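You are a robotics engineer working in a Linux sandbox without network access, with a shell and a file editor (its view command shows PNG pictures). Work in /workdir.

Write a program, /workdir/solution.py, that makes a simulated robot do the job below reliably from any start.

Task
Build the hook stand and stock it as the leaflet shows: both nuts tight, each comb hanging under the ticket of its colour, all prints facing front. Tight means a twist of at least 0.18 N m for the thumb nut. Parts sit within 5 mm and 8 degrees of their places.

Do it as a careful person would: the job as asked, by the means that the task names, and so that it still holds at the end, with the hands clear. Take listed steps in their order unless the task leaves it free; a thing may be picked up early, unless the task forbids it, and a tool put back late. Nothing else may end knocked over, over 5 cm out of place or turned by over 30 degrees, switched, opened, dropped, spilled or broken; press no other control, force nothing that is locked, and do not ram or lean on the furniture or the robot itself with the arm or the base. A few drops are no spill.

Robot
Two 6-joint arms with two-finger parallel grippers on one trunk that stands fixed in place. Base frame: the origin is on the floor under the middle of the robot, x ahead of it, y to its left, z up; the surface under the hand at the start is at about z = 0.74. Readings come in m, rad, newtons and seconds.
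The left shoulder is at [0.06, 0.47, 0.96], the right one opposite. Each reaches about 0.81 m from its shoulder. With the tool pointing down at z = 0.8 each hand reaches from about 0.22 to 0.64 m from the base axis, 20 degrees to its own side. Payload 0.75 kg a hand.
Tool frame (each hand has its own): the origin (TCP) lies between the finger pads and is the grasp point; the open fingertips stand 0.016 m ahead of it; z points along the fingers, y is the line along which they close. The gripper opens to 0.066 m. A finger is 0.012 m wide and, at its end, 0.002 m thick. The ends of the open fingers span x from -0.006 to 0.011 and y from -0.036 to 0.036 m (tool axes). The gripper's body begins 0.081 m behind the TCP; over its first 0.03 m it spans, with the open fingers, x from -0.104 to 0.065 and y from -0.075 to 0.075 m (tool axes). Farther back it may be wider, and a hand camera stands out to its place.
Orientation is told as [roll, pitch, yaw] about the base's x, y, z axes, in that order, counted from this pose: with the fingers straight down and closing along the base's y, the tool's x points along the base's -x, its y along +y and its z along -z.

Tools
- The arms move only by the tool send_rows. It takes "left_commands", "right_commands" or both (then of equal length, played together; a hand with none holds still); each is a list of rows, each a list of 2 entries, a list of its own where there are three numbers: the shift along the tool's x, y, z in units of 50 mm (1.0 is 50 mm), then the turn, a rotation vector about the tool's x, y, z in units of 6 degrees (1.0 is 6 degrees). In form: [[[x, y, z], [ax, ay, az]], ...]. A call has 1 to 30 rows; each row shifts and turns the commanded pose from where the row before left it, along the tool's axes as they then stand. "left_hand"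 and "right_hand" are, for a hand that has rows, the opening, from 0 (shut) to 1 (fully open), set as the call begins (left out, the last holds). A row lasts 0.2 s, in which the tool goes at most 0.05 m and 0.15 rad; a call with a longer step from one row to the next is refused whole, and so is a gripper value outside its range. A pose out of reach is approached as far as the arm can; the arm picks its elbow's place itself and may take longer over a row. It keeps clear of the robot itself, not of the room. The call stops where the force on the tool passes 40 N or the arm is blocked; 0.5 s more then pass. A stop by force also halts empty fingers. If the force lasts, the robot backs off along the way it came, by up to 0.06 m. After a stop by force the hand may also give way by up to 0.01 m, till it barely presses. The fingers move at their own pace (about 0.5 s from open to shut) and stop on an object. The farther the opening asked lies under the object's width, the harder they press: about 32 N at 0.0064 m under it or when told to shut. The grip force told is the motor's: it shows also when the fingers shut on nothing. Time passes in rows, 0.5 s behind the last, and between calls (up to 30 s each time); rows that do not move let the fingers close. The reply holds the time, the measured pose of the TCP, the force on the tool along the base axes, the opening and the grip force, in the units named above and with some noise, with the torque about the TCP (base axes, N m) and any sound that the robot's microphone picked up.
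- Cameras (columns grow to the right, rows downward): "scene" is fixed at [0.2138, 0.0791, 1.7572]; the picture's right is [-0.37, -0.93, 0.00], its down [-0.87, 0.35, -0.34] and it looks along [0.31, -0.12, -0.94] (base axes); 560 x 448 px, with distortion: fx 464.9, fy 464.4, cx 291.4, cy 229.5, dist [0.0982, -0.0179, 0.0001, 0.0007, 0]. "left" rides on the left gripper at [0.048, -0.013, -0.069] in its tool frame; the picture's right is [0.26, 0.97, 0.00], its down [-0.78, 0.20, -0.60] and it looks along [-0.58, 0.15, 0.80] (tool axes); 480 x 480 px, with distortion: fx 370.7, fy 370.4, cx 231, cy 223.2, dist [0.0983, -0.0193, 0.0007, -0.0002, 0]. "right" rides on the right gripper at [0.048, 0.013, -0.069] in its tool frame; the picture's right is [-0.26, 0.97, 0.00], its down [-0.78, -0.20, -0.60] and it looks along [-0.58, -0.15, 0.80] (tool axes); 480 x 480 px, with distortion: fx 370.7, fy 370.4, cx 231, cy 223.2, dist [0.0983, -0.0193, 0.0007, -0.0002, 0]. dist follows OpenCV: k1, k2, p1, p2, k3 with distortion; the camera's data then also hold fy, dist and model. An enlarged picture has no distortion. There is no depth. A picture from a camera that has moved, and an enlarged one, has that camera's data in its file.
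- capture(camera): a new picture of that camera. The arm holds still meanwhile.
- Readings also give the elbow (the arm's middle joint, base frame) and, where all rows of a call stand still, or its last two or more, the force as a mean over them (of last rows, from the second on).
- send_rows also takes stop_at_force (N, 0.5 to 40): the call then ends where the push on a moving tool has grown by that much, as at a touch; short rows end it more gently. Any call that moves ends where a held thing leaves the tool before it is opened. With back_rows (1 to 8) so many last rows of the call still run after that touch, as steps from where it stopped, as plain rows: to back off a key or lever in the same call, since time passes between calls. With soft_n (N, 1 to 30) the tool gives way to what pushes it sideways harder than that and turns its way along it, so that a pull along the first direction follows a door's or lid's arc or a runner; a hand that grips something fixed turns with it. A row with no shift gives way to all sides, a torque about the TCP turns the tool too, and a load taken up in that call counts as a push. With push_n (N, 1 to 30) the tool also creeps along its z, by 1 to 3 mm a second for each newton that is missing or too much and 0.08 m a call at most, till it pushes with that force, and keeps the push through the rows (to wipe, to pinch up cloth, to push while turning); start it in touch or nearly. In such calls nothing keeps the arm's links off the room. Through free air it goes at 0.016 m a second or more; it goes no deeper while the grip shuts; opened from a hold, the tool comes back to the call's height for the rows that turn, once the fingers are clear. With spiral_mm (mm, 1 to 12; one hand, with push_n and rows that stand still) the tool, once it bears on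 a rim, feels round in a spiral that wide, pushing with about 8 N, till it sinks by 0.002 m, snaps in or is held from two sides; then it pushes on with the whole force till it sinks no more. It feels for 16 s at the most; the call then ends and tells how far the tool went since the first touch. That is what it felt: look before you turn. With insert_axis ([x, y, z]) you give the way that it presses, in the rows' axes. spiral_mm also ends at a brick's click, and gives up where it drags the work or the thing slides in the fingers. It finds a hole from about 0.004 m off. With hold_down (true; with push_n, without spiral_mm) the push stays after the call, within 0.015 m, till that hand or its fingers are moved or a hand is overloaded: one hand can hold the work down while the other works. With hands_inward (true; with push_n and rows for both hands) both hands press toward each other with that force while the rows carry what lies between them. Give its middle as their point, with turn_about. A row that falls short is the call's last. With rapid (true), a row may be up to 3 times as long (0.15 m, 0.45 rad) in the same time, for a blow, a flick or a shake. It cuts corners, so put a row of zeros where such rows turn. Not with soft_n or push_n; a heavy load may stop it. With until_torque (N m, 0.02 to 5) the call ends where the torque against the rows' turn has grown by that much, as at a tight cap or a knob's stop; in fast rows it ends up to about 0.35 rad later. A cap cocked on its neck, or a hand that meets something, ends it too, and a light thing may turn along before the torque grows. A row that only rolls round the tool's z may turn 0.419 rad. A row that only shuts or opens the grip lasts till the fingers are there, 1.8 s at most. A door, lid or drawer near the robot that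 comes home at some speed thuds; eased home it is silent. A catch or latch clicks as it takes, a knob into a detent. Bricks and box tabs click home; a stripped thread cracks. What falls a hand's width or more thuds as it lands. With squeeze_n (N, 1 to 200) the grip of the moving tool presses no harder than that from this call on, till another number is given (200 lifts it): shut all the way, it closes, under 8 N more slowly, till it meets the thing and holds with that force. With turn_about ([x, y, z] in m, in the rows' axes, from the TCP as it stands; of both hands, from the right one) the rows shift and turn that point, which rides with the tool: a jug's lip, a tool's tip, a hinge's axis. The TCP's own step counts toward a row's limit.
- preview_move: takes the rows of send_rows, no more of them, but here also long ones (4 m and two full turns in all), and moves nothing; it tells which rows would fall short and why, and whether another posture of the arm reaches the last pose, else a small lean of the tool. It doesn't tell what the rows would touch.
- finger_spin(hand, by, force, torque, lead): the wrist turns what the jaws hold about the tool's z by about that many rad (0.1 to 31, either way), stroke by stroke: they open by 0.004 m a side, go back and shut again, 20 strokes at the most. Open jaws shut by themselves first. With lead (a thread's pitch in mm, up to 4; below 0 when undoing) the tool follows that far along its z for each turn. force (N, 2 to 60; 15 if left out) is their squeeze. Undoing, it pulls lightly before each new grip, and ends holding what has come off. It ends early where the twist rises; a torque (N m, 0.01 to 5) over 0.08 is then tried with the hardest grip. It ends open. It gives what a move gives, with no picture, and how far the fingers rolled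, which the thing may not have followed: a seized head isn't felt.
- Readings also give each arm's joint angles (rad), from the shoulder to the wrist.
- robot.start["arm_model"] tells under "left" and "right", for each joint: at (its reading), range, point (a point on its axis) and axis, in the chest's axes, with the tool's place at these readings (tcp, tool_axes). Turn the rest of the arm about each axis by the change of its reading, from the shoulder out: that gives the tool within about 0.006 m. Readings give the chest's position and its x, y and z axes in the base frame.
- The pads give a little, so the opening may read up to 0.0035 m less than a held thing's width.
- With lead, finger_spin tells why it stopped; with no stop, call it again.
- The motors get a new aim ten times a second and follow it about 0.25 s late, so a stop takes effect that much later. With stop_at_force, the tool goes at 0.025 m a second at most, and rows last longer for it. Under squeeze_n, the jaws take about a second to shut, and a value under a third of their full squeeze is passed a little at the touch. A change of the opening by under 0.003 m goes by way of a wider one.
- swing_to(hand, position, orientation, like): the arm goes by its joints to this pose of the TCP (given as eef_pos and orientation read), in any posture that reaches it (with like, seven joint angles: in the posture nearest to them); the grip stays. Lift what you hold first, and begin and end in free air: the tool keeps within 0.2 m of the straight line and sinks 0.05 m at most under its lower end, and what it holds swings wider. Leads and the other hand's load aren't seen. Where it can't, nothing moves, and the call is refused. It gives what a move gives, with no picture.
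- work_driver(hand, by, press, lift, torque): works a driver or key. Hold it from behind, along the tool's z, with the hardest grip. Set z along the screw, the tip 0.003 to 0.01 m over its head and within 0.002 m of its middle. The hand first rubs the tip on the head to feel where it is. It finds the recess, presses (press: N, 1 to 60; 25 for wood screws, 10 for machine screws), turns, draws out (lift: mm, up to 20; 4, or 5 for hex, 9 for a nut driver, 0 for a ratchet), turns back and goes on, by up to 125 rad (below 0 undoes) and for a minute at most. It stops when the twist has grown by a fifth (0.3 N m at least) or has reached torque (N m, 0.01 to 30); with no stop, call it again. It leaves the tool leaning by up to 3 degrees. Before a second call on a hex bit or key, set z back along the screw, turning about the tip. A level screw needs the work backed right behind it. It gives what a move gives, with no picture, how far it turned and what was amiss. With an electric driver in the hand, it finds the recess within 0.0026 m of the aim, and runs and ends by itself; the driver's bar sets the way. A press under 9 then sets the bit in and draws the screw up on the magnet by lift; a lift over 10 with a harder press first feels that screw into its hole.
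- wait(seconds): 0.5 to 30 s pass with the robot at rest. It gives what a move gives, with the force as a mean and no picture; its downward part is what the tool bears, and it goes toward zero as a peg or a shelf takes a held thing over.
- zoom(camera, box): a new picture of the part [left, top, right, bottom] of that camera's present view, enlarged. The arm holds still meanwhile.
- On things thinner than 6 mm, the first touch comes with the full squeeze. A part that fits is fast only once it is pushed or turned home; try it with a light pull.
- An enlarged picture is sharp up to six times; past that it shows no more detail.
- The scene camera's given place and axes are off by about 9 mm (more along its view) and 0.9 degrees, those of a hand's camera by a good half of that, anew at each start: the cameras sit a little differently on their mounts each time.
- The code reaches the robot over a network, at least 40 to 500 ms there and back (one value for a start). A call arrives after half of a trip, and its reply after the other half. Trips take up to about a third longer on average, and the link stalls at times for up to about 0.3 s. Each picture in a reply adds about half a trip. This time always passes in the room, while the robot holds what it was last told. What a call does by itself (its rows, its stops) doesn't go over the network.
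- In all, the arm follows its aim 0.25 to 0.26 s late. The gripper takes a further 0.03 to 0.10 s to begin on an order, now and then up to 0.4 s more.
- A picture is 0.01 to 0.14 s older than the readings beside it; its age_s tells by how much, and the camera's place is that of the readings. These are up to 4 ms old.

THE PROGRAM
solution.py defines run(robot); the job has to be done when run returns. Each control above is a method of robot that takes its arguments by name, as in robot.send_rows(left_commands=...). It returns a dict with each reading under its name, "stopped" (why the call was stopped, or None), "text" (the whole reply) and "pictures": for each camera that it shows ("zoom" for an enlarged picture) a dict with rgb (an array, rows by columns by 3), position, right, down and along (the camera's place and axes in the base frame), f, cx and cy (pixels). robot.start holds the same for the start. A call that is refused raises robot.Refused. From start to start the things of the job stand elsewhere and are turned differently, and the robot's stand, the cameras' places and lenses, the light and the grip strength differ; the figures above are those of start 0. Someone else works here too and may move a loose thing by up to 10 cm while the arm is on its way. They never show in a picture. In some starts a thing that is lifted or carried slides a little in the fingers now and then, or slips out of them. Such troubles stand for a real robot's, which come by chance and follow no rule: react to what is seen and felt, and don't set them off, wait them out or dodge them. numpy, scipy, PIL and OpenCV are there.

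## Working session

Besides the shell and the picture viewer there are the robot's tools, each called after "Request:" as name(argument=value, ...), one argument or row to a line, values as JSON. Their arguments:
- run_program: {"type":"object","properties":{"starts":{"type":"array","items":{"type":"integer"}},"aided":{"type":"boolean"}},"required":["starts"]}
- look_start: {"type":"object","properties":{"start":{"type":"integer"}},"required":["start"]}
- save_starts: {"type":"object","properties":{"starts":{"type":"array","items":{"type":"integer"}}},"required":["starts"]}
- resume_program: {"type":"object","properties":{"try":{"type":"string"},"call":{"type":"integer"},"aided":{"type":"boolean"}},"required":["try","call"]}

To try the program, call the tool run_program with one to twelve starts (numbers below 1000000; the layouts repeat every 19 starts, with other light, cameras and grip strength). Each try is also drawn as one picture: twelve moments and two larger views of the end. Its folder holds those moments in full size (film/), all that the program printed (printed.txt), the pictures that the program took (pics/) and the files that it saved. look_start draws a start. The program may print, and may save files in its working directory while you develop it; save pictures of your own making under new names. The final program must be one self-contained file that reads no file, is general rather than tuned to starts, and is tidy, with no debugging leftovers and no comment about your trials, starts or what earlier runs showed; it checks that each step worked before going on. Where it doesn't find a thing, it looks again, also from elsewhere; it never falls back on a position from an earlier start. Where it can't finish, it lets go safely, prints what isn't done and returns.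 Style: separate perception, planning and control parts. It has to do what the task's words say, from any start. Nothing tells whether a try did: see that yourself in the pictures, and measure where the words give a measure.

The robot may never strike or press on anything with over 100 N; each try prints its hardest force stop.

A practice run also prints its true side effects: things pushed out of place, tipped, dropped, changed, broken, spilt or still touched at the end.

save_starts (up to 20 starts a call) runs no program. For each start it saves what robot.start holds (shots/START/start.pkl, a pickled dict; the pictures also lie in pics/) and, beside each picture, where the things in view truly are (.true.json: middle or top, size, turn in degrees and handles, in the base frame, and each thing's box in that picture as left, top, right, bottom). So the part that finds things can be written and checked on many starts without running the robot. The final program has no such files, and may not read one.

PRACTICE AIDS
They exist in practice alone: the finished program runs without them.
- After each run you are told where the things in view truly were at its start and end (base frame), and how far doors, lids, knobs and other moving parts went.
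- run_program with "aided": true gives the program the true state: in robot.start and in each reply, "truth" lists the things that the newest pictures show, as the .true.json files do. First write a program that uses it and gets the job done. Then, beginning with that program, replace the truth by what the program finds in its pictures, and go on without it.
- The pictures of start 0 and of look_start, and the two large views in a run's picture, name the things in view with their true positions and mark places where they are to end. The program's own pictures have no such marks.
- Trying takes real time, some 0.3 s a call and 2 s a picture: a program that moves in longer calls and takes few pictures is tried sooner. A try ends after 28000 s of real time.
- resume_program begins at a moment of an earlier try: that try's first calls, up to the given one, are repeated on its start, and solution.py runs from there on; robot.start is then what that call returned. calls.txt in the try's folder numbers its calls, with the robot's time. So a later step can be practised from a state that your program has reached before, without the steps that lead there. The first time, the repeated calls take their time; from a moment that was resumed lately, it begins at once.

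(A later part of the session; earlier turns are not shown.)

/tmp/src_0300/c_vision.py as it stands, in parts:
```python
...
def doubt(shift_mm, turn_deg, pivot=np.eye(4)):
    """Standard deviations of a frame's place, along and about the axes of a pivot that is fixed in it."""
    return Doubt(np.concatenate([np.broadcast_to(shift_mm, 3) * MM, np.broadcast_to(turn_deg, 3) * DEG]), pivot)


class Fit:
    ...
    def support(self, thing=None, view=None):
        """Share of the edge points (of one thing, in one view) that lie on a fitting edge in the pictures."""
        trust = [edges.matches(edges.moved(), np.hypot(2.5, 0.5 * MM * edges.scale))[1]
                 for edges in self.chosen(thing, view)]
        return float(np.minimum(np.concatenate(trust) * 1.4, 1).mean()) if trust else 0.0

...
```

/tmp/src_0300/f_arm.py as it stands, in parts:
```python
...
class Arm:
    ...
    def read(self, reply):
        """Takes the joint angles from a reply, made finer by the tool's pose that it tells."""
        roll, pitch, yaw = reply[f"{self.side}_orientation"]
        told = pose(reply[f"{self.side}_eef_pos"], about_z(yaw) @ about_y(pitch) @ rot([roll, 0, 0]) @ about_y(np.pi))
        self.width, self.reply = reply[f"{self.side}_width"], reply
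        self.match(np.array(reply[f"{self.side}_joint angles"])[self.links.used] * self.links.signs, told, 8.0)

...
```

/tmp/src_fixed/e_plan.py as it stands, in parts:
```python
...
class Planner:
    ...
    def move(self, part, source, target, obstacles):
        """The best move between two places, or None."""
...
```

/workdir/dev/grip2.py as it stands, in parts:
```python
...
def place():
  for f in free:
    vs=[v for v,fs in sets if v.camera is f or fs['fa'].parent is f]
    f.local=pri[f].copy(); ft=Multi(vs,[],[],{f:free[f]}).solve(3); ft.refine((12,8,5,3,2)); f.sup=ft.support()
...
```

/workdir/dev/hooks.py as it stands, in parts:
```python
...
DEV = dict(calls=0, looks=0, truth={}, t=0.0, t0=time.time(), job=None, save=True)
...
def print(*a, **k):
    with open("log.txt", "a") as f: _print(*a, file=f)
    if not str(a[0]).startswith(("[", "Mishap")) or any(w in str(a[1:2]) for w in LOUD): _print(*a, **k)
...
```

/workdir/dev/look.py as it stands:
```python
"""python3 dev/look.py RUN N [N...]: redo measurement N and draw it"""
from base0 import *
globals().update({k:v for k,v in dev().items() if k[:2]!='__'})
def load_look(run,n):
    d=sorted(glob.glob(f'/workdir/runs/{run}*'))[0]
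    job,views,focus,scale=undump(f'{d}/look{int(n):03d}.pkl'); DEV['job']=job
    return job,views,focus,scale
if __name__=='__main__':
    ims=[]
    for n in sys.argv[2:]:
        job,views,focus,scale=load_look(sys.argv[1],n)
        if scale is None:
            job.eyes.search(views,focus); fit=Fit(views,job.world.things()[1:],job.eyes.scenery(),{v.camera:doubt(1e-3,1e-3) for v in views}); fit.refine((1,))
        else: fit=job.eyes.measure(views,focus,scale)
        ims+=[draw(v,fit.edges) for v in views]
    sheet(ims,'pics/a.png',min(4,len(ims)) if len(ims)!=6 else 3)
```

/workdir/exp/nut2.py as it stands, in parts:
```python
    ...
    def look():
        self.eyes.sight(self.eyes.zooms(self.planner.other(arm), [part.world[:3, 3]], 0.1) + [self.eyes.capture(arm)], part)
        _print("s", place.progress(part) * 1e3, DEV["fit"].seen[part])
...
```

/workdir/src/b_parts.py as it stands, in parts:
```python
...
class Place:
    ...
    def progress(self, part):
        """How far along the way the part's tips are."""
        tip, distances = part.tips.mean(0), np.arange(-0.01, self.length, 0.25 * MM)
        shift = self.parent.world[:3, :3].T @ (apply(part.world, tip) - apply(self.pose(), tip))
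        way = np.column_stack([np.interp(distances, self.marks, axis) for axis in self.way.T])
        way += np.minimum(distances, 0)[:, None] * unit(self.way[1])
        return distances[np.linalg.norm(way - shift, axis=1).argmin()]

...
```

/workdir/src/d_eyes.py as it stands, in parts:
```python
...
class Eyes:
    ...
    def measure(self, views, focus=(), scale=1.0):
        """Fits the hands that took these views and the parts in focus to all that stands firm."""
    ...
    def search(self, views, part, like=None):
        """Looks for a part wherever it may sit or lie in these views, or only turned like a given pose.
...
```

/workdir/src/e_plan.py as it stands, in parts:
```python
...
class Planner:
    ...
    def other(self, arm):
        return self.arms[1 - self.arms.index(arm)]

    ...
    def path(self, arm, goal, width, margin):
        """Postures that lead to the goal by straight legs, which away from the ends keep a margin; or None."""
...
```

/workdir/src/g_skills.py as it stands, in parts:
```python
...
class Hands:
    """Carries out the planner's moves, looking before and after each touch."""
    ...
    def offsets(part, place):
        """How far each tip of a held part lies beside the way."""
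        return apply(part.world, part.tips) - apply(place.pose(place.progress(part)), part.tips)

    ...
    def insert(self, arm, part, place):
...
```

View /workdir/pics/a.png

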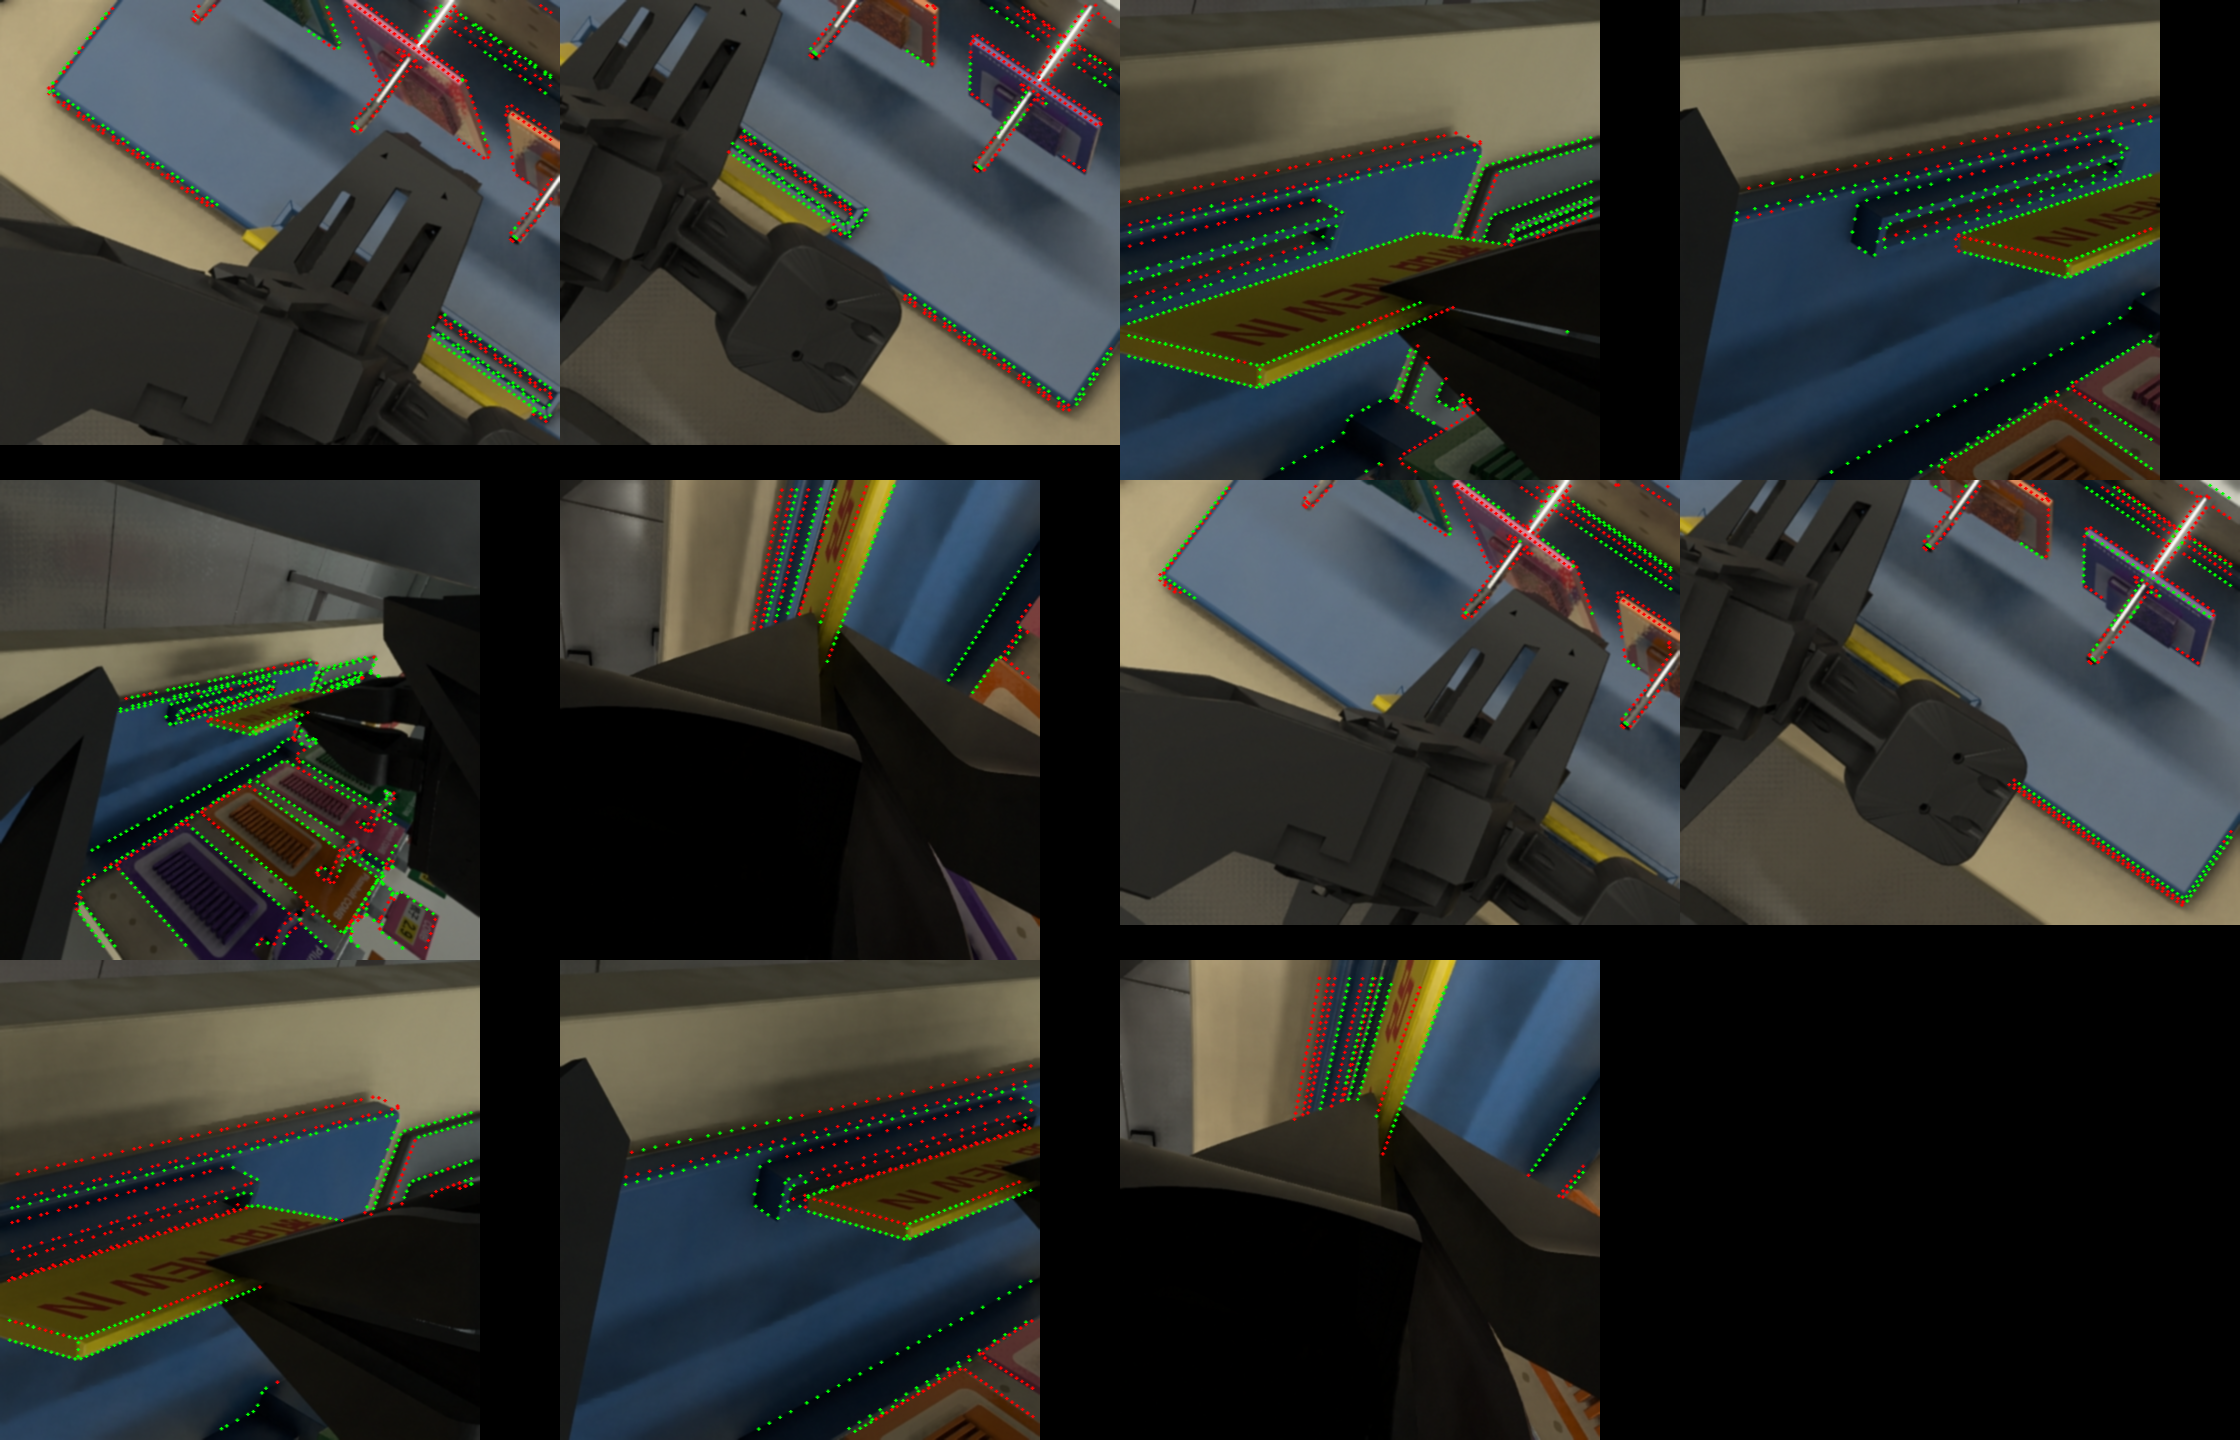

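```bash
cd /workdir; sed -n 1,330p src/c_vision.py
```

```text
# ======================================================================================
# Perception: fitting the shapes' edges to pictures
# ======================================================================================

def camera_pose(picture):
    return trued(pose(picture["position"], np.column_stack([picture["right"], picture["down"], picture["along"]])))


class View:
    """One picture, with the frame of the camera that took it (x right, y down, z along)."""

    def __init__(self, picture, camera):
        self.camera = camera
        self.image = cv2.GaussianBlur(picture["rgb"].astype(np.float32), (0, 0), 0.8)
        self.focal = np.array([picture["f"], picture.get("fy", picture["f"])])
        self.centre = np.array([picture["cx"], picture["cy"]])
        self.radial = np.asarray(picture.get("dist", np.zeros(5)))[:2]
        self.size = np.array(self.image.shape[1::-1])
        self.field = self.flats(np.array([[6.0, 6.0], self.size - 7.0]))

    def stretch(self, flat):
        r2 = np.minimum((flat ** 2).sum(-1, keepdims=True), 3.0)
        return 1 + self.radial[0] * r2 + self.radial[1] * r2 ** 2

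    def pixels(self, flat):
        return flat * self.stretch(flat) * self.focal + self.centre

    def flats(self, pixels):
        flat = bent = (np.asarray(pixels, float) - self.centre) / self.focal
        for _ in range(4):
            flat = bent / self.stretch(flat)
        return flat

    def project(self, points):
        seen = apply(inv(self.camera.world), points)
        return self.pixels(seen[..., :2] / np.maximum(seen[..., 2:], 1e-3))

    def on_level(self, pixels, height):
        """Where the rays through these pixels meet a level plane."""
        T, flat = self.camera.world, self.flats(pixels)
        rays = flat @ T[:3, :2].T + T[:3, 2]
        return T[:3, 3] + rays * (height - T[2, 3]) / rays[..., 2:]

    def inside(self, pixels, margin=0.0):
        return ((pixels >= margin) & (pixels <= self.size - 1 - margin)).all(-1)

    def shows(self, points, margin=0.0):
        return (apply(inv(self.camera.world), points)[..., 2] > 0.02) & self.inside(self.project(points), margin)

    def sample(self, pixels):
        grid = np.ascontiguousarray(pixels, np.float32)
        return cv2.remap(self.image, grid, None, cv2.INTER_LINEAR, borderMode=cv2.BORDER_REPLICATE)


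class Caster:
    """Tells, for rays of one camera, how far they get and which colour they should meet."""

    def __init__(self, camera_pose, things):
        to_camera = inv(camera_pose)
        planes, colours, hulls = [], [], []
        for thing in things:
            T, shape = to_camera @ thing.world, thing.shape
            normals = shape.planes[..., :3] @ T[:3, :3].T
            planes.append(np.concatenate([normals, (shape.planes[..., 3] - normals @ T[:3, 3])[..., None]], -1))
            colours.append(shape.colours)
            hulls.append(apply(T, shape.hulls))
        self.planes = np.concatenate(planes).astype(np.float32)
        rise = self.planes[..., :3] @ to_camera[:3, 2]
        self.colours = np.concatenate(colours) * (0.58 + 0.42 * np.clip(rise, -0.4, 1))[..., None]
        hulls = np.concatenate(hulls)
        flat = hulls[..., :2] / np.maximum(hulls[..., 2:], 1e-4)
        self.low, self.high = flat.min(1), flat.max(1)
        self.low[(hulls[..., 2] < 1e-3).any(1)], self.high[(hulls[..., 2] < 1e-3).any(1)] = -9, 9
        self.low[(hulls[..., 2] < 1e-3).all(1)] = 99

    def cast(self, flat):
        depth, colour = np.full(len(flat), 9.0), np.tile(ROOM_GREY, (len(flat), 1))
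        if not len(flat):
            return depth, colour
        near = np.nonzero((self.low < flat.max(0)).all(1) & (self.high > flat.min(0)).all(1))[0]
        low, high, x, y = self.low[near], self.high[near], flat[:, :1], flat[:, 1:]
        ray, solid = np.nonzero((x > low[:, 0]) & (x < high[:, 0]) & (y > low[:, 1]) & (y < high[:, 1]))
        solid = near[solid]
        planes, aim = self.planes[solid], flat[ray].astype(np.float32)
        slope = planes[..., 0] * aim[:, :1] + planes[..., 1] * aim[:, 1:] + planes[..., 2]
        slope[slope == 0] = 1e-9
        reach = -planes[..., 3] / slope
        entries = np.where(slope < 0, reach, -np.inf)
        face, entry = entries.argmax(1), entries.max(1)
        hit = np.nonzero((entry < np.where(slope > 0, reach, np.inf).min(1)) & (entry > 2 * MM))[0]
        hit = hit[np.argsort(-entry[hit])]
        depth[ray[hit]], colour[ray[hit]] = entry[hit], self.colours[solid[hit], face[hit]]
        return depth, colour


class Edges:
    """Points along the edges of one thing that should show in one view, and what the picture has near them."""
    CANDIDATES = 4

    def __init__(self, view, thing, caster, spacing, limit):
        self.view, self.thing = view, thing
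        shape, T = thing.shape, inv(view.camera.world) @ thing.world
        edge, fraction = self.spread(view, shape, T, spacing)
        start, end = shape.corners[shape.ends[edge, 0]], shape.corners[shape.ends[edge, 1]]
        points = start + (end - start) * fraction[:, None]
        seen = apply(T, points)
        ahead = seen + unit(end - start) @ T[:3, :3].T * 1e-4
        flat = seen[:, :2] / seen[:, 2:]
        along = unit(view.pixels(ahead[:, :2] / ahead[:, 2:]) - view.pixels(flat))
        across = along[:, ::-1] * [1, -1]
        step = across * 1.3 / view.focal
        depth, colour = caster.cast(np.vstack([flat - step, flat + step, flat - step / 20, flat + step / 20]))
        depth, colour = depth.reshape(4, -1), colour.reshape(4, -1, 3)
        painted = shape.paint[edge].any(1)
        colour[0, painted] = shape.paint[edge[painted]]
        contrast = (colour[1] - colour[0]) / (colour[1] + colour[0] + 30).mean(1, keepdims=True)
        strength = np.linalg.norm(contrast, axis=1)
        sharp = painted | (np.abs(colour[3] - colour[2]).max(1) > 3)
        clear = (depth[2:].max(0) > seen[:, 2] - 0.4 * MM) & (depth[:2].min(0) > seen[:, 2] - 8 * MM)
        keep = np.nonzero(clear & sharp & (strength > 0.07))[0]
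        if len(keep) > limit:
            keep = keep[np.linspace(0, len(keep) - 1, limit).astype(int)]
        self.edge, self.fraction, self.points = edge[keep], fraction[keep], points[keep]
        self.pixels, self.across, self.along = view.pixels(flat[keep]), across[keep], along[keep]
        self.contrast, self.strength = unit(contrast[keep]), strength[keep]
        self.scale = view.focal[0] / seen[keep, 2]
        repeats = np.minimum(np.bincount(self.edge, minlength=1)[self.edge], 12)
        self.variance = 0.5 ** 2 + repeats * (0.07 * MM * self.scale) ** 2
        self.reach = self.response = self.offsets = self.weights = None

    @staticmethod
    def spread(view, shape, T, spacing):
        """Even steps in the picture along the edges that face the camera."""
        ends = apply(T, shape.corners)[shape.ends]
        facing = np.einsum("efk,ek->ef", shape.normals @ T[:3, :3].T, ends[:, 0]) < 0
        edge = np.nonzero(np.where(shape.outline_only, facing[:, 0] != facing[:, 1], facing.any(1)))[0]
        start, run = ends[edge, 0], ends[edge, 1] - ends[edge, 0]
        (left, top), (right, bottom) = view.field
        walls = np.array([[1, 0, -left], [-1, 0, right], [0, 1, -top], [0, -1, bottom], [0, 0, 1]])
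        offset, slope = start @ walls.T - [0, 0, 0, 0, 0.02], run @ walls.T + 1e-12
        first = np.maximum(np.where(slope > 0, -offset / slope, 0).max(1), 0)
        last = np.minimum(np.where(slope < 0, -offset / slope, 1).min(1), 1)
        shown = last > first
        edge, start, run, first, last = edge[shown], start[shown], run[shown], first[shown], last[shown]
        a, b = start + run * first[:, None], start + run * last[:, None]
        length = np.linalg.norm(a[:, :2] / a[:, 2:] - b[:, :2] / b[:, 2:], axis=1) * view.focal[0]
        count = np.where(length > 2.5, np.maximum(length // spacing, 1), 0).astype(int)
        which = np.repeat(np.arange(len(edge)), count)
        share = (np.arange(len(which)) - np.repeat(np.cumsum(count) - count, count) + 0.5) / count[which]
        share = share * a[which, 2] / (share * a[which, 2] + (1 - share) * b[which, 2])
        return edge[which], first[which] + share * (last - first)[which]

    def __len__(self):
        return len(self.points)

    def scan(self, reach):
        """How much the picture looks like the expected edge, at each pixel across it (0 to 1)."""
        self.reach = reach = int(np.ceil(reach)) + 1
        steps = np.arange(-reach - 1, reach + 2.0)
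        line = self.pixels[:, None] + steps[:, None] * self.across[:, None]
        profile = sum(self.view.sample(line + k * self.along[:, None]) for k in (-1.5, 0, 1.5)) / 3
        change = profile[:, 2:] - profile[:, :-2]
        match = np.einsum("nsk,nk->ns", change, self.contrast)
        agreement = np.maximum(match, 0) / (np.linalg.norm(change, axis=2) + 1e-3)
        rise = np.maximum(match, 0) * self.view.inside(line[:, 1:-1], 1)
        level = (profile[:, 2:] + profile[:, :-2]).mean(2) + 30
        relative = rise * agreement / level / np.minimum(0.05 + 0.25 * self.strength, 0.16)[:, None]
        self.response = relative ** 2 / (relative ** 2 + 0.6)
        before, middle, after = rise[:, :-2], rise[:, 1:-1], rise[:, 2:]
        peaks = np.where((middle > before) & (middle >= after), self.response[:, 1:-1], 0)
        best = np.argsort(-peaks, axis=1)[:, :self.CANDIDATES]
        before, middle, after = (np.take_along_axis(side, best, 1) for side in (before, middle, after))
        self.weights = np.take_along_axis(peaks, best, 1)
        self.offsets = best + 1 - reach + np.clip((after - before) / (4 * middle - 2 * (before + after) + 1e-6), -1, 1)

    def moved(self):
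        """How far across its edge each point lies now from where the picture was scanned."""
        return ((self.view.project(apply(self.thing.world, self.points)) - self.pixels) * self.across).sum(1)

    def gradient(self, frame, pivot):
        """Pixels across the edges for each unit of a twist of this frame, in the axes of its pivot."""
        sign = (frame in self.thing.chain()) - (frame in self.view.camera.chain())
        if not sign:
            return None
        T, points = self.view.camera.world, apply(self.thing.world, self.points)
        seen = (points - T[:3, 3]) @ T[:3, :3]
        flat = seen[:, :2] / seen[:, 2:]
        pull = np.column_stack([self.across, -(self.across * flat).sum(1)]) @ T[:3, :3].T
        pull *= sign * self.view.focal[0] * self.view.stretch(flat) / seen[:, 2:]
        axes = frame.world @ pivot
        return np.hstack([pull @ axes[:3, :3], cross(points - axes[:3, 3], pull) @ axes[:3, :3]])

    def matches(self, moved, tolerance):
        """For each point: the pixels to its likeliest edge in the picture, and the trust in that."""
        errors = self.offsets - moved[:, None]
        trust = self.weights / (1 + (errors / np.reshape(tolerance, (-1, 1))) ** 2) ** 2
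        best = trust.argmax(1)[:, None]
        return np.take_along_axis(errors, best, 1)[:, 0], np.take_along_axis(trust, best, 1)[:, 0]


Doubt = namedtuple("Doubt", "sizes pivot")


def doubt(shift_mm, turn_deg, pivot=np.eye(4)):
    """Standard deviations of a frame's place, along and about the axes of a pivot that is fixed in it."""
    return Doubt(np.concatenate([np.broadcast_to(shift_mm, 3) * MM, np.broadcast_to(turn_deg, 3) * DEG]), pivot)


class Fit:
    """Moves the free frames, each within its doubt, till the edges of the things lie on those in the views.

    Edges whose place in a view hangs on one of the pending frames are left out.
    """

    def __init__(self, views, subjects, scenery, free, pending=(), limit=250):
        self.views, self.subjects, self.scenery, self.limit = views, subjects, scenery, limit
        self.frames, self.pending = list(free), set(pending)
        self.doubts = np.concatenate([unsure.sizes for unsure in free.values()])
        self.pivots = [unsure.pivot for unsure in free.values()]
        self.priors = self.state()
        self.edges, self.normal, self.seen = [], np.eye(len(self.doubts)), {}

    def state(self):
        return [frame.local.copy() for frame in self.frames]

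    def restore(self, state):
        for frame, local in zip(self.frames, state):
            frame.local = local.copy()

    def sample(self):
        self.edges = []
        for view in self.views:
            things = [thing for thing in self.subjects if self.matters(view, thing)]
            if things:
                caster = Caster(view.camera.world, [thing for thing in self.scenery if self.in_sight(view, thing)])
                self.edges += [Edges(view, thing, caster, 6, self.limit) for thing in things]
        self.edges = [edges for edges in self.edges if len(edges) >= 3]
        return bool(self.edges)

    def matters(self, view, thing):
        between = set(thing.chain()) ^ set(view.camera.chain())
        return not between & self.pending and not between.isdisjoint(self.frames) and self.in_sight(view, thing)

    @staticmethod
    def in_sight(view, thing):
        corners = apply(inv(view.camera.world) @ thing.world, thing.shape.bounds)
        low, high = view.field
        flat, depth = corners[:, :2], corners[:, 2:]
        return (depth > 0).any() and (flat > low * depth).any(0).all() and (flat < high * depth).any(0).all()

    def jacobian(self, edges):
        """Pixels across the edges for each standard deviation of each free frame."""
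        result = np.zeros((len(edges), len(self.doubts)))
        for i, (frame, pivot) in enumerate(zip(self.frames, self.pivots)):
            gradient = edges.gradient(frame, pivot)
            if gradient is not None:
                result[:, 6 * i:6 * i + 6] = gradient
        return result * self.doubts

    def step(self, change):
        for frame, pivot, twist in zip(self.frames, self.pivots, (change * self.doubts).reshape(-1, 6)):
            frame.local = trued(frame.local @ pivot @ pose(twist[:3], rot(twist[3:])) @ inv(pivot))

    def drift(self):
        moves = [inv(prior @ pivot) @ frame.local @ pivot
                 for prior, frame, pivot in zip(self.priors, self.frames, self.pivots)]
        return np.concatenate([twist_between(np.eye(4), move) for move in moves]) / self.doubts

    def search(self, keep):
        """The best few changes from a coarse search, two principal directions at a time."""
        jacobian = np.vstack([self.jacobian(edges) for edges in self.edges])
        power, axes = np.linalg.eigh(jacobian.T @ jacobian / len(jacobian))
        sizes, axes = np.sqrt(np.maximum(power[::-1], 1e-12)), axes[:, ::-1]
        reach = int(min(3.0 * np.percentile(np.linalg.norm(jacobian, axis=1), 85) + 4, 200))
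        for edges in self.edges:
            edges.scan(reach)
        thin = slice(None, None, 1 + len(jacobian) // 350)
        response = np.vstack([edges.response for edges in self.edges])[thin].astype(np.float32)
        effect = (jacobian @ axes)[thin].astype(np.float32)
        rows = np.arange(len(response)) * (response.shape[1] + 2)
        beam = np.zeros((1, len(sizes)))
        for first in range(0, 6, 2):
            if sizes[first] < 1.0:
                break
            slack = max(1.2, 0.6 * np.linalg.norm(sizes[first + 2:]), sizes[first] / 12)
            table = cv2.dilate(response, np.ones((1, 2 * int(slack) + 1), np.uint8))
            table = cv2.GaussianBlur(table, (0, 1), slack / 2)
            table = np.pad(table - 0.6 * table.mean(1, keepdims=True), ((0, 0), (1, 1)))
            counts = [int(min(3 * sizes[k] / slack, 30)) for k in (first, first + 1)]
            grid = np.array(list(itertools.product(*(np.linspace(-3, 3, 2 * n + 1) * (n > 0) for n in counts))))
            trials = np.repeat(beam, len(grid), 0)
            trials[:, first:first + 2] = np.tile(grid, (len(beam), 1))
            columns = trials[:, :first + 2].astype(np.float32) @ effect[:, :first + 2].T + reach + 2.5
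            scores = table.ravel()[rows + np.clip(columns, 0, table.shape[1] - 1).astype(np.int32)].mean(1)
            scores -= 0.004 * (trials ** 2).sum(1)
            beam = []
            while len(beam) < keep + 2 and scores.max() > -9:
                beam.append(trials[scores.argmax()])
                scores[np.linalg.norm((trials - beam[-1]) * sizes, axis=1) < 2 * slack] = -99
            beam = np.array(beam)
        return beam[:keep] @ axes.T

    def refine(self, tolerances):
        """Gauss-Newton steps with ever stricter matches; gives the share of edge points that were found."""
        if not self.sample():
            return 0.0
        for edges in self.edges:
            edges.scan(2 * tolerances[0] + 2)
        jacobians = [self.jacobian(edges) for edges in self.edges]
        for tolerance in tolerances:
            self.normal, pull = np.eye(len(self.doubts)), -self.drift()
            for edges, jacobian in zip(self.edges, jacobians):
                errors, trust = edges.matches(edges.moved(), np.hypot(tolerance, 0.2 * MM * edges.scale))
                weighted = jacobian.T * trust / (edges.variance + (tolerance / 3) ** 2)
                self.normal += weighted @ jacobian
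                pull += weighted @ errors
            self.step(np.linalg.solve(self.normal, pull))
        return self.support()

    def solve(self, tries=3):
        """Refines the best changes of the search and keeps the best; hiding edges from view earns nothing."""
        if not self.sample():
            return self
        start, count, results = self.state(), self.count(), []
        for change in self.search(tries):
            self.restore(start)
            self.step(change)
            support = self.refine((5, 4, 3, 2, 1.5)) * min(self.count() / count, 1) ** 0.5
```

```bash
cd /workdir; sed -n 330,400p src/c_vision.py; cat exp/sg2.py; cat mk.sh batch.sh; sed -n 150,260p dev/hooks.py
```

```text
            support = self.refine((5, 4, 3, 2, 1.5)) * min(self.count() / count, 1) ** 0.5
            results.append((support - 0.003 * (self.drift() ** 2).sum(), self.state()))
            if support > 0.75:
                break
        self.restore(max(results, key=lambda result: result[0])[1])
        self.refine((2.5, 1.5, 1.2, 1.0))
        return self

    def chosen(self, thing, view):
        return [edges for edges in self.edges if thing in (None, edges.thing) and view in (None, edges.view)]

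    def support(self, thing=None, view=None):
        """Share of the edge points (of one thing, in one view) that lie on a fitting edge in the pictures."""
        trust = [edges.matches(edges.moved(), np.hypot(2.5, 0.5 * MM * edges.scale))[1]
                 for edges in self.chosen(thing, view)]
        return float(np.minimum(np.concatenate(trust) * 1.4, 1).mean()) if trust else 0.0

    def count(self, thing=None, view=None):
        return sum(map(len, self.chosen(thing, view)))

    def foresee(self):
        """What these views would tell if their edges showed as they should."""
        self.sample()
        information = np.zeros_like(self.normal)
        for edges in self.edges:
            jacobian = self.jacobian(edges)
            information += (jacobian.T * np.minimum(edges.strength, 0.6) / (edges.variance + 1)) @ jacobian
        return information

    def spread(self, thing, other, point):
        """Standard deviations of the place of a point of one thing against another (base axes)."""
        effect = np.zeros((6, len(self.doubts)))
        for i, (frame, pivot) in enumerate(zip(self.frames, self.pivots)):
            T = frame.world @ pivot
            block = np.kron(np.eye(2), T[:3, :3])
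            block[:3, 3:] = cross(T[:3, :3].T, apply(thing.world, point) - T[:3, 3]).T
            effect[:, 6 * i:6 * i + 6] = block * ((frame in thing.chain()) - (frame in other.chain()))
        effect *= self.doubts
        return np.sqrt(np.diag(effect @ np.linalg.solve(self.normal, effect.T)))


def fit_in_turn(views, subjects, scenery, free, order):
    """Finds some of the free frames one after the other, and then fits them all together."""
    together = Fit(views, subjects, scenery, free)
    for i, frame in enumerate(order):
        Fit(views, subjects, scenery, {frame: free[frame]}, order[i + 1:]).solve()
    together.refine((3, 2, 1.5, 1.2, 1.0))
    return together


# ======================================================================================
# Perception: finding a thing by its colour and outline
# ======================================================================================

def tones(rgb):
    """Colours as a complex number whose angle is the hue and whose size is the depth of the colour."""
    red, green, blue = np.moveaxis(np.log(np.asarray(rgb, np.float32) + 12), -1, 0)
    return (red - green) / 2 ** 0.5 + 1j * (red + green - 2 * blue) / 6 ** 0.5


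def colour_gain(view, scenery):
    """What the picture's channels must be multiplied by to show the known things in their own colours."""
    grid = np.stack(np.meshgrid(*(np.linspace(3, size - 4, 30) for size in view.size)), -1)
    _, expected = Caster(view.camera.world, scenery).cast(view.flats(grid.reshape(-1, 2)))
    known = (expected.mean(1) > 70) & (expected != ROOM_GREY).any(1)
    seen = view.sample(grid).reshape(-1, 3)[known] + 1
    return np.median(expected[known] / seen, 0) if known.sum() > 20 else np.ones(3)


def likeness(rgb, colour):
    """From -1 to 1: whether each pixel has this colour rather than another of the kit or the table."""
def patch(job):
    global UNTIL
    start = int(os.getcwd().split("start")[-1]); DEV.update(most=5, row=3, stop=time.time() + 1200)
    if start % 19 in (3, 15):
        UNTIL = "upright"; return
    places, insert = Job.open_places, Hands.insert
    Job.open_places = lambda self: (o for o in places(self) if o[0] == "sign")
    def off(self, arm, part, place):
        insert(self, arm, part, place.turned(shifted(place.seat, Y * (4 if start % 2 else -4) * MM)))
    Hands.insert = off
#!/bin/bash
# mk.sh STATE(run:call or -) UNTIL [exp file]
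cd /workdir
if [ "$1" = "-" ]; then S=None; else S="'/workdir/runs/${1%:*}/state$(printf %04d ${1#*:}).pkl'"; fi
printf "\nSTATE, UNTIL = $S, '$2'\ndef patch(job): pass\n" > /tmp/cfg.py
./build.sh /tmp/cfg.py exp/go.py $3
#!/bin/bash
# batch.sh MINUTES [STATE] [UNTIL] [ROW] [MOST]
cd /workdir
echo "def patch(job): DEV.update(most=${5:-6}, row=${4:-3}, stop=$(( $(date +%s) + $1 * 60 )))" > /tmp/p1.py
./mk.sh ${2:--} ${3:-none} /tmp/p1.py
for _n in ("insert", "set_down"):
    @wrap_(Hands, _n)
    def _(old, self, arm, part, place):
        DEV["place"] = place; return old(self, arm, part, place)


@wrap_(Hands, "watch")
def _(old, self, arm, part, place, *a):
    old(self, arm, part, place, *a)
    say(f"  watch: s {place.progress(part) * 1e3:.1f} off", self.offsets(part, place).ravel() * 1e3, f"turn {place.misfit(part)[1] / DEG:.1f}", "spread", DEV["fit"].spread(part, place.parent, part.tips[0]) * U * 10)


for _n in ("path", "lookout", "route"):
    @wrap_(Planner, _n)
    def _(old, self, *a, _n=_n, **k):
        t = time.process_time(); r = old(self, *a, **k); t = time.process_time() - t
        if _n == "path": say("  path", a[0].side, r and len(r), a[3], f"{t:.1f}s")
        if _n == "lookout": say("  lookout", r is not None and (r @ a[0].camera.local)[:3, 3] * 1e3 - a[2].pose()[:3, 3] * 1e3, f"{t:.1f}s")
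        if _n == "route": say(" route", a[0].name, r and round(r.cost, 2), f"{t:.1f}s")
        return r


def checkpoint(tag=""):
    dump(f"state{DEV['calls']:04d}.pkl", DEV["job"]); say("CHECKPOINT", DEV["calls"], tag)


def begin(robot, state=None):
    spy = Spy(robot)
    if state:
        DEV["job"] = job = undump(state, spy); DEV["calls"] = DEV["first"] = int(state[-8:-4])
        if not hasattr(job, "surveyed"):
            job.__dict__.update(move=None, doubted=set(), in_a_row=0, surveyed=True, uncalibrated=[], inspected=False)
            job.planner.failed = []
            for a in job.arms: a.dock = a.opening = None
            for p in job.world.parts: p.seated = bool(p.place and p.place.depth and p.parent is not job.world.table)
        job.mishaps = Trouble, robot.Refused
        job.__dict__.setdefault("looked", True); job.__dict__.setdefault("loaded_slides", 0); job.__dict__.setdefault("tidyings", 0)
    else:
        DEV["job"] = job = Job(spy)
    return job


@wrap_(Job, "note")
def _(old, self, m):
    say("TROUBLE", repr(m), [f"{f.name}:{f.lineno}" for f in traceback.extract_tb(m.__traceback__) if f.name not in ("_", "<lambda>")][-4:])
    DEV["troubles"] = DEV.get("troubles", 0) + 1
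    old(self, m)
    if DEV["troubles"] > DEV.get("most", 99) or self.in_a_row >= DEV.get("row", 99): raise Halt()


class Halt(Exception): pass


@wrap_(Eyes, "absent")
def _(old, self, views, part):
    r = old(self, views, part)
    if r: say("  absent", part.name)
    return r


_steer = steer
def steer(aims):
    r = _steer(aims)
    say("   steer", *[f"{a.side[0]} off {twist_between(a.hand.world, T)[[0, 1, 2, 5]] * U[[0, 1, 2, 5]]} F {np.array(a.reply[a.side + '_ft_force'])} w {a.width * 1e3:.0f}" for a, T in aims.items()])
    return r


@wrap_(Hands, "slide")
def _(old, self, moves, way):
    say("SLIDE", brief(way[0]), "to", brief(way[-1]), [(m.arm.side, np.round(apply(m.grasp, PINCH) * 1e3).tolist(), m.grasp[:3, 2].round(1).tolist()) for m in moves])
    old(self, moves, way); say(" slid to", brief(self.world.base.world))


_print = print
def print(*a, **k):
    with open("log.txt", "a") as f: _print(*a, file=f)
    if not str(a[0]).startswith(("[", "Mishap")) or any(w in str(a[1:2]) for w in LOUD): _print(*a, **k)
LOUD = ("SOUND", "TROUBLE")


def verdict(job):
    """true places on the stand, from zooms (aided runs)"""
    w, e, seen, base = job.world, job.eyes, [], None
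    if not w.base.parent: return
    for y in (150, 102, 34, -34, -102, -150):
        for z in (170, 30):
            DEV["truth"] = None; n, DEV["first"] = DEV.get("first", 0), 1e9
            e.zooms(None, [apply(w.base.world, np.array([20 if z > 50 else -50, y, z]) * MM)], 0.1) if z > 50 or y == 34 else 0; DEV["first"] = n
            t = DEV["truth"] or []
            for t in t["things"] if isinstance(t, dict) else t:
                if "centre" in t and not any(o["name"] == t["name"] and np.linalg.norm(np.subtract(o["centre"], t["centre"])) < 0.006 for o in seen): seen.append(t)
    base = next((t for t in seen if t["name"] == "hook stand base"), None)
    if not base: return
    R, rows = about_z(-(base["yaw"] + 90) * DEG), {}
    for t in seen:
        p = R @ (np.subtract(t["centre"], base["centre"]) * 1e3) + [0, 0, 22]
        if t is not base: rows.setdefault(t["name"].split()[-1], []).append((-p[1], f"{t['name'][0] if t['name'].split()[-1] in ('comb', 'ticket') else ''}{p[0]:.0f},{p[1]:.0f},{p[2]:.0f} y{(t['yaw'] - base['yaw'] + 90) % 360 - 90:.0f} t{t['tilt']}"))
    print("TRUE base", base["centre"], base["yaw"], " | ".join(k + ": " + "; ".join(r for _, r in sorted(v)) for k, v in rows.items()))
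```

```bash
mkdir -p /tmp/w; cd /workdir/dev; cat > /tmp/w/s1.py <<'E'
import sys; sys.path.insert(0,'/workdir/dev')
from look import *
import builtins
for run,n in (('045_start112',145),('047_start108',182),('045_start137',None),('044_start109',None),('049_start118',177),('035_start28',None)):
    if n is None:
        L=open(f'/workdir/runs/{run}/log.txt').read().split('CARRY sign')[1]
        import re; n=int(re.findall(r'look(\d+) x1.0[^\n]*\n[^\n]*watch:',L)[1])
    for mode in ('usual','steady','steady2'):
        job,views,focus,scale=load_look(run,n); DEV['save']=False
        sign=focus[0]; place=job.move.place; eyes=job.eyes
        w=job.planner.other(job.move.arm)
        if mode!='usual':
            w.calibration.uncertainty=lambda j: doubt(0.25,0.05)
        if mode=='steady2':
            od=eyes.doubt_of
            eyes.doubt_of=lambda p,s=1.0: od(p,0.25 if p is sign else s)
        o0=Hands.offsets(sign,place).ravel()*1e3
        import io,contextlib
        with contextlib.redirect_stdout(io.StringIO()): fit=eyes.measure(views,focus,scale)
        print(run,mode,'before',o0,'after',Hands.offsets(sign,place).ravel()*1e3,f's {place.progress(sign)*1e3:.1f}',[round(fit.support(view=v),2) for v in views],[round(fit.seen[p],2) for p in focus])
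E
cd /tmp/w; python3 s1.py
```

```text
045_start112 usual before [ 0.63  1.12  0.26  0.48  1.13 -0.28] after [ 2.88  5.22  0.38  3.27  5.22 -0.48] s 6.5 [0.41, 0.42, 0.53, 0.53, 0.53] [0.69, 0.47]
045_start112 steady before [ 0.63  1.12  0.26  0.48  1.13 -0.28] after [ 2.77  5.26  0.35  3.13  5.26 -0.33] s 6.8 [0.48, 0.46, 0.54, 0.53, 0.53] [0.68, 0.47]
045_start112 steady2 before [ 0.63  1.12  0.26  0.48  1.13 -0.28] after [ 2.37  4.08  0.19  2.51  4.08 -0.29] s 7.5 [0.48, 0.46, 0.54, 0.53, 0.53] [0.68, 0.47]
047_start108 usual before [-0.29 -0.89 -0.19 -0.4  -0.89  0.09] after [ 1.74 -6.14 -1.29  1.51 -6.1   1.39] s 10.3 [0.49, 0.32, 0.64, 0.55] [0.63, 0.51]
047_start108 steady before [-0.29 -0.89 -0.19 -0.4  -0.89  0.09] after [ 1.   -5.52  0.14  1.69 -5.53  0.06] s 10.8 [0.5, 0.33, 0.64, 0.55] [0.66, 0.52]
047_start108 steady2 before [-0.29 -0.89 -0.19 -0.4  -0.89  0.09] after [ 2.19 -2.82 -0.62  0.6  -2.77  0.71] s 10.3 [0.51, 0.34, 0.63, 0.57] [0.61, 0.52]
045_start137 usual before [ 0.39 -0.04  0.15  0.15 -0.04 -0.14] after [-1.42  4.83  0.95 -0.93  4.85 -0.99] s 7.8 [0.48, 0.51, 0.5, 0.53] [0.65, 0.5]
045_start137 steady before [ 0.39 -0.04  0.15  0.15 -0.04 -0.14] after [-2.26 -0.94 -1.73 -0.36 -0.88  1.55] s 9.5 [0.48, 0.4, 0.39, 0.45] [0.45, 0.43]
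045_start137 steady2 before [ 0.39 -0.04  0.15  0.15 -0.04 -0.14] after [-4.09  0.6   0.25  0.    0.66 -0.08] s 10.0 [0.48, 0.38, 0.37, 0.45] [0.39, 0.42]
044_start109 usual before [ 0.08  1.79  0.15 -0.27  1.79 -0.13] after [1.95 3.35 0.04 1.56 3.35 0.05] s 7.8 [0.15, 0.37, 0.5, 0.48, 0.49] [0.61, 0.44]
044_start109 steady before [ 0.08  1.79  0.15 -0.27  1.79 -0.13] after [1.91 4.35 0.05 1.89 4.35 0.11] s 7.0 [0.16, 0.37, 0.55, 0.55, 0.49] [0.74, 0.42]
044_start109 steady2 before [ 0.08  1.79  0.15 -0.27  1.79 -0.13] after [ 1.84  3.76 -0.06  1.68  3.76  0.14] s 7.3 [0.16, 0.37, 0.55, 0.55, 0.5] [0.74, 0.43]
049_start118 usual before [-0.23 -1.3   0.03 -0.07 -1.3   0.08] after [-0.3  -2.11 -0.33 -0.33 -2.11  0.09] s 11.3 [0.45, 0.45, 0.66, 0.6, 0.48] [0.75, 0.44]
049_start118 steady before [-0.23 -1.3   0.03 -0.07 -1.3   0.08] after [-0.3  -2.09 -0.03 -0.31 -2.09  0.17] s 10.8 [0.45, 0.45, 0.65, 0.59, 0.48] [0.74, 0.43]
049_start118 steady2 before [-0.23 -1.3   0.03 -0.07 -1.3   0.08] after [-0.26 -1.78 -0.24 -0.35 -1.78  0.02] s 10.8 [0.46, 0.45, 0.65, 0.58, 0.48] [0.74, 0.43]
035_start28 usual before [ 0.78  3.07  0.19  0.21  3.07 -0.25] after [ 2.87  3.46 -0.47  2.35  3.47  0.61] s 5.0 [0.48, 0.34, 0.59, 0.46, 0.5] [0.76, 0.44]
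035_start28 steady before [ 0.78  3.07  0.19  0.21  3.07 -0.25] after [ 0.74  2.93  0.32  0.2   2.94 -0.52] s 8.0 [0.39, 0.29, 0.48, 0.4, 0.49] [0.75, 0.37]
035_start28 steady2 before [ 0.78  3.07  0.19  0.21  3.07 -0.25] after [ 0.77  2.75  0.37  0.25  2.75 -0.46] s 7.8 [0.39, 0.29, 0.48, 0.4, 0.49] [0.74, 0.37]
```

```bash
cd /tmp/w; cat > s2.py <<'E'
import re,glob,collections,numpy as np
np.set_printoptions(precision=1,suppress=True,linewidth=200)
D=collections.defaultdict(list)
for f in sorted(glob.glob('/workdir/runs/04[3-9]*/log.txt')):
    kind=None; last=None; n=0
    for l in open(f):
        m=re.search(r'CARRY (?:\w+ )?(upright|panel|bar|nut|hook|comb|ticket|sign) (\w+)',l)
        if m: kind,side=m.groups(); last=None; n=0
        m=re.search(r'step err.* s (-?[\d.]+) off \[([^]]*)\]',l)
        if m: last=np.array(m[2].split(),float).reshape(-1,3).mean(0); s=float(m[1])
        m=re.search(r'watch: s (-?[\d.]+) off \[([^]]*)\]',l)
        if m:
            n+=1
            if last is not None and n==2:
                d=np.array(m[2].split(),float).reshape(-1,3).mean(0)-last; d[2]=float(m[1])-s
                D[kind].append((d,f.split('/')[-2],side))
for k,v in D.items():
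    a=np.array([x[0] for x in v]); print(k,len(v),'rms',np.sqrt((a**2).mean(0)),'median',np.median(abs(a),0),'>2mm',(np.linalg.norm(a[:,:2],axis=1)>2).mean().round(2))
for x in D['sign']: print(*x)
E
python3 s2.py
```

```text
upright 32 rms [0.9 0.8 0.9] median [0.5 0.4 0.5] >2mm 0.09
panel 17 rms [2.8 1.4 1.8] median [0.3 0.3 0.3] >2mm 0.06
bar 14 rms [0.8 0.7 1. ] median [0.6 0.3 0.6] >2mm 0.0
nut 24 rms [1.4 1.4 0.7] median [0.8 0.6 0.5] >2mm 0.21
hook 53 rms [0.6 0.9 1.1] median [0.5 0.6 0.5] >2mm 0.06
comb 40 rms [0.1 1.4 0.9] median [0.1 1.  0.5] >2mm 0.18
ticket 41 rms [0.7 1.  0.7] median [0.4 0.4 0.5] >2mm 0.07
sign 14 rms [1.6 4.4 1.3] median [1.4 1.8 0.8] >2mm 0.64
[ 2.3  2.  -1.7] 044_start109 left
[ 3.   4.3 -2.8] 045_start112 left
[ 1.2 -2.4  0.8] 045_start120 left
[-1.6  4.6 -0.7] 045_start137 left
[-1.7 -0.1 -1.2] 046_start137 left
[-1.9  0.8 -2.5] 046_start28 left
[ -1.7 -13.5   0.2] 046_start28 left
[-0.6  0.8 -1.5] 046_start28 left
[-0.2 -1.1  0. ] 047_start106 left
[ 1.8 -5.4  0.5] 047_start108 left
[ 1.2 -1.6  0.3] 047_start116 left
[ 1.2 -2.2  0.7] 049_start113 left
[ 0.3 -1.4  1.3] 049_start118 left
[1.2 0.5 0.3] 049_start129 left
```

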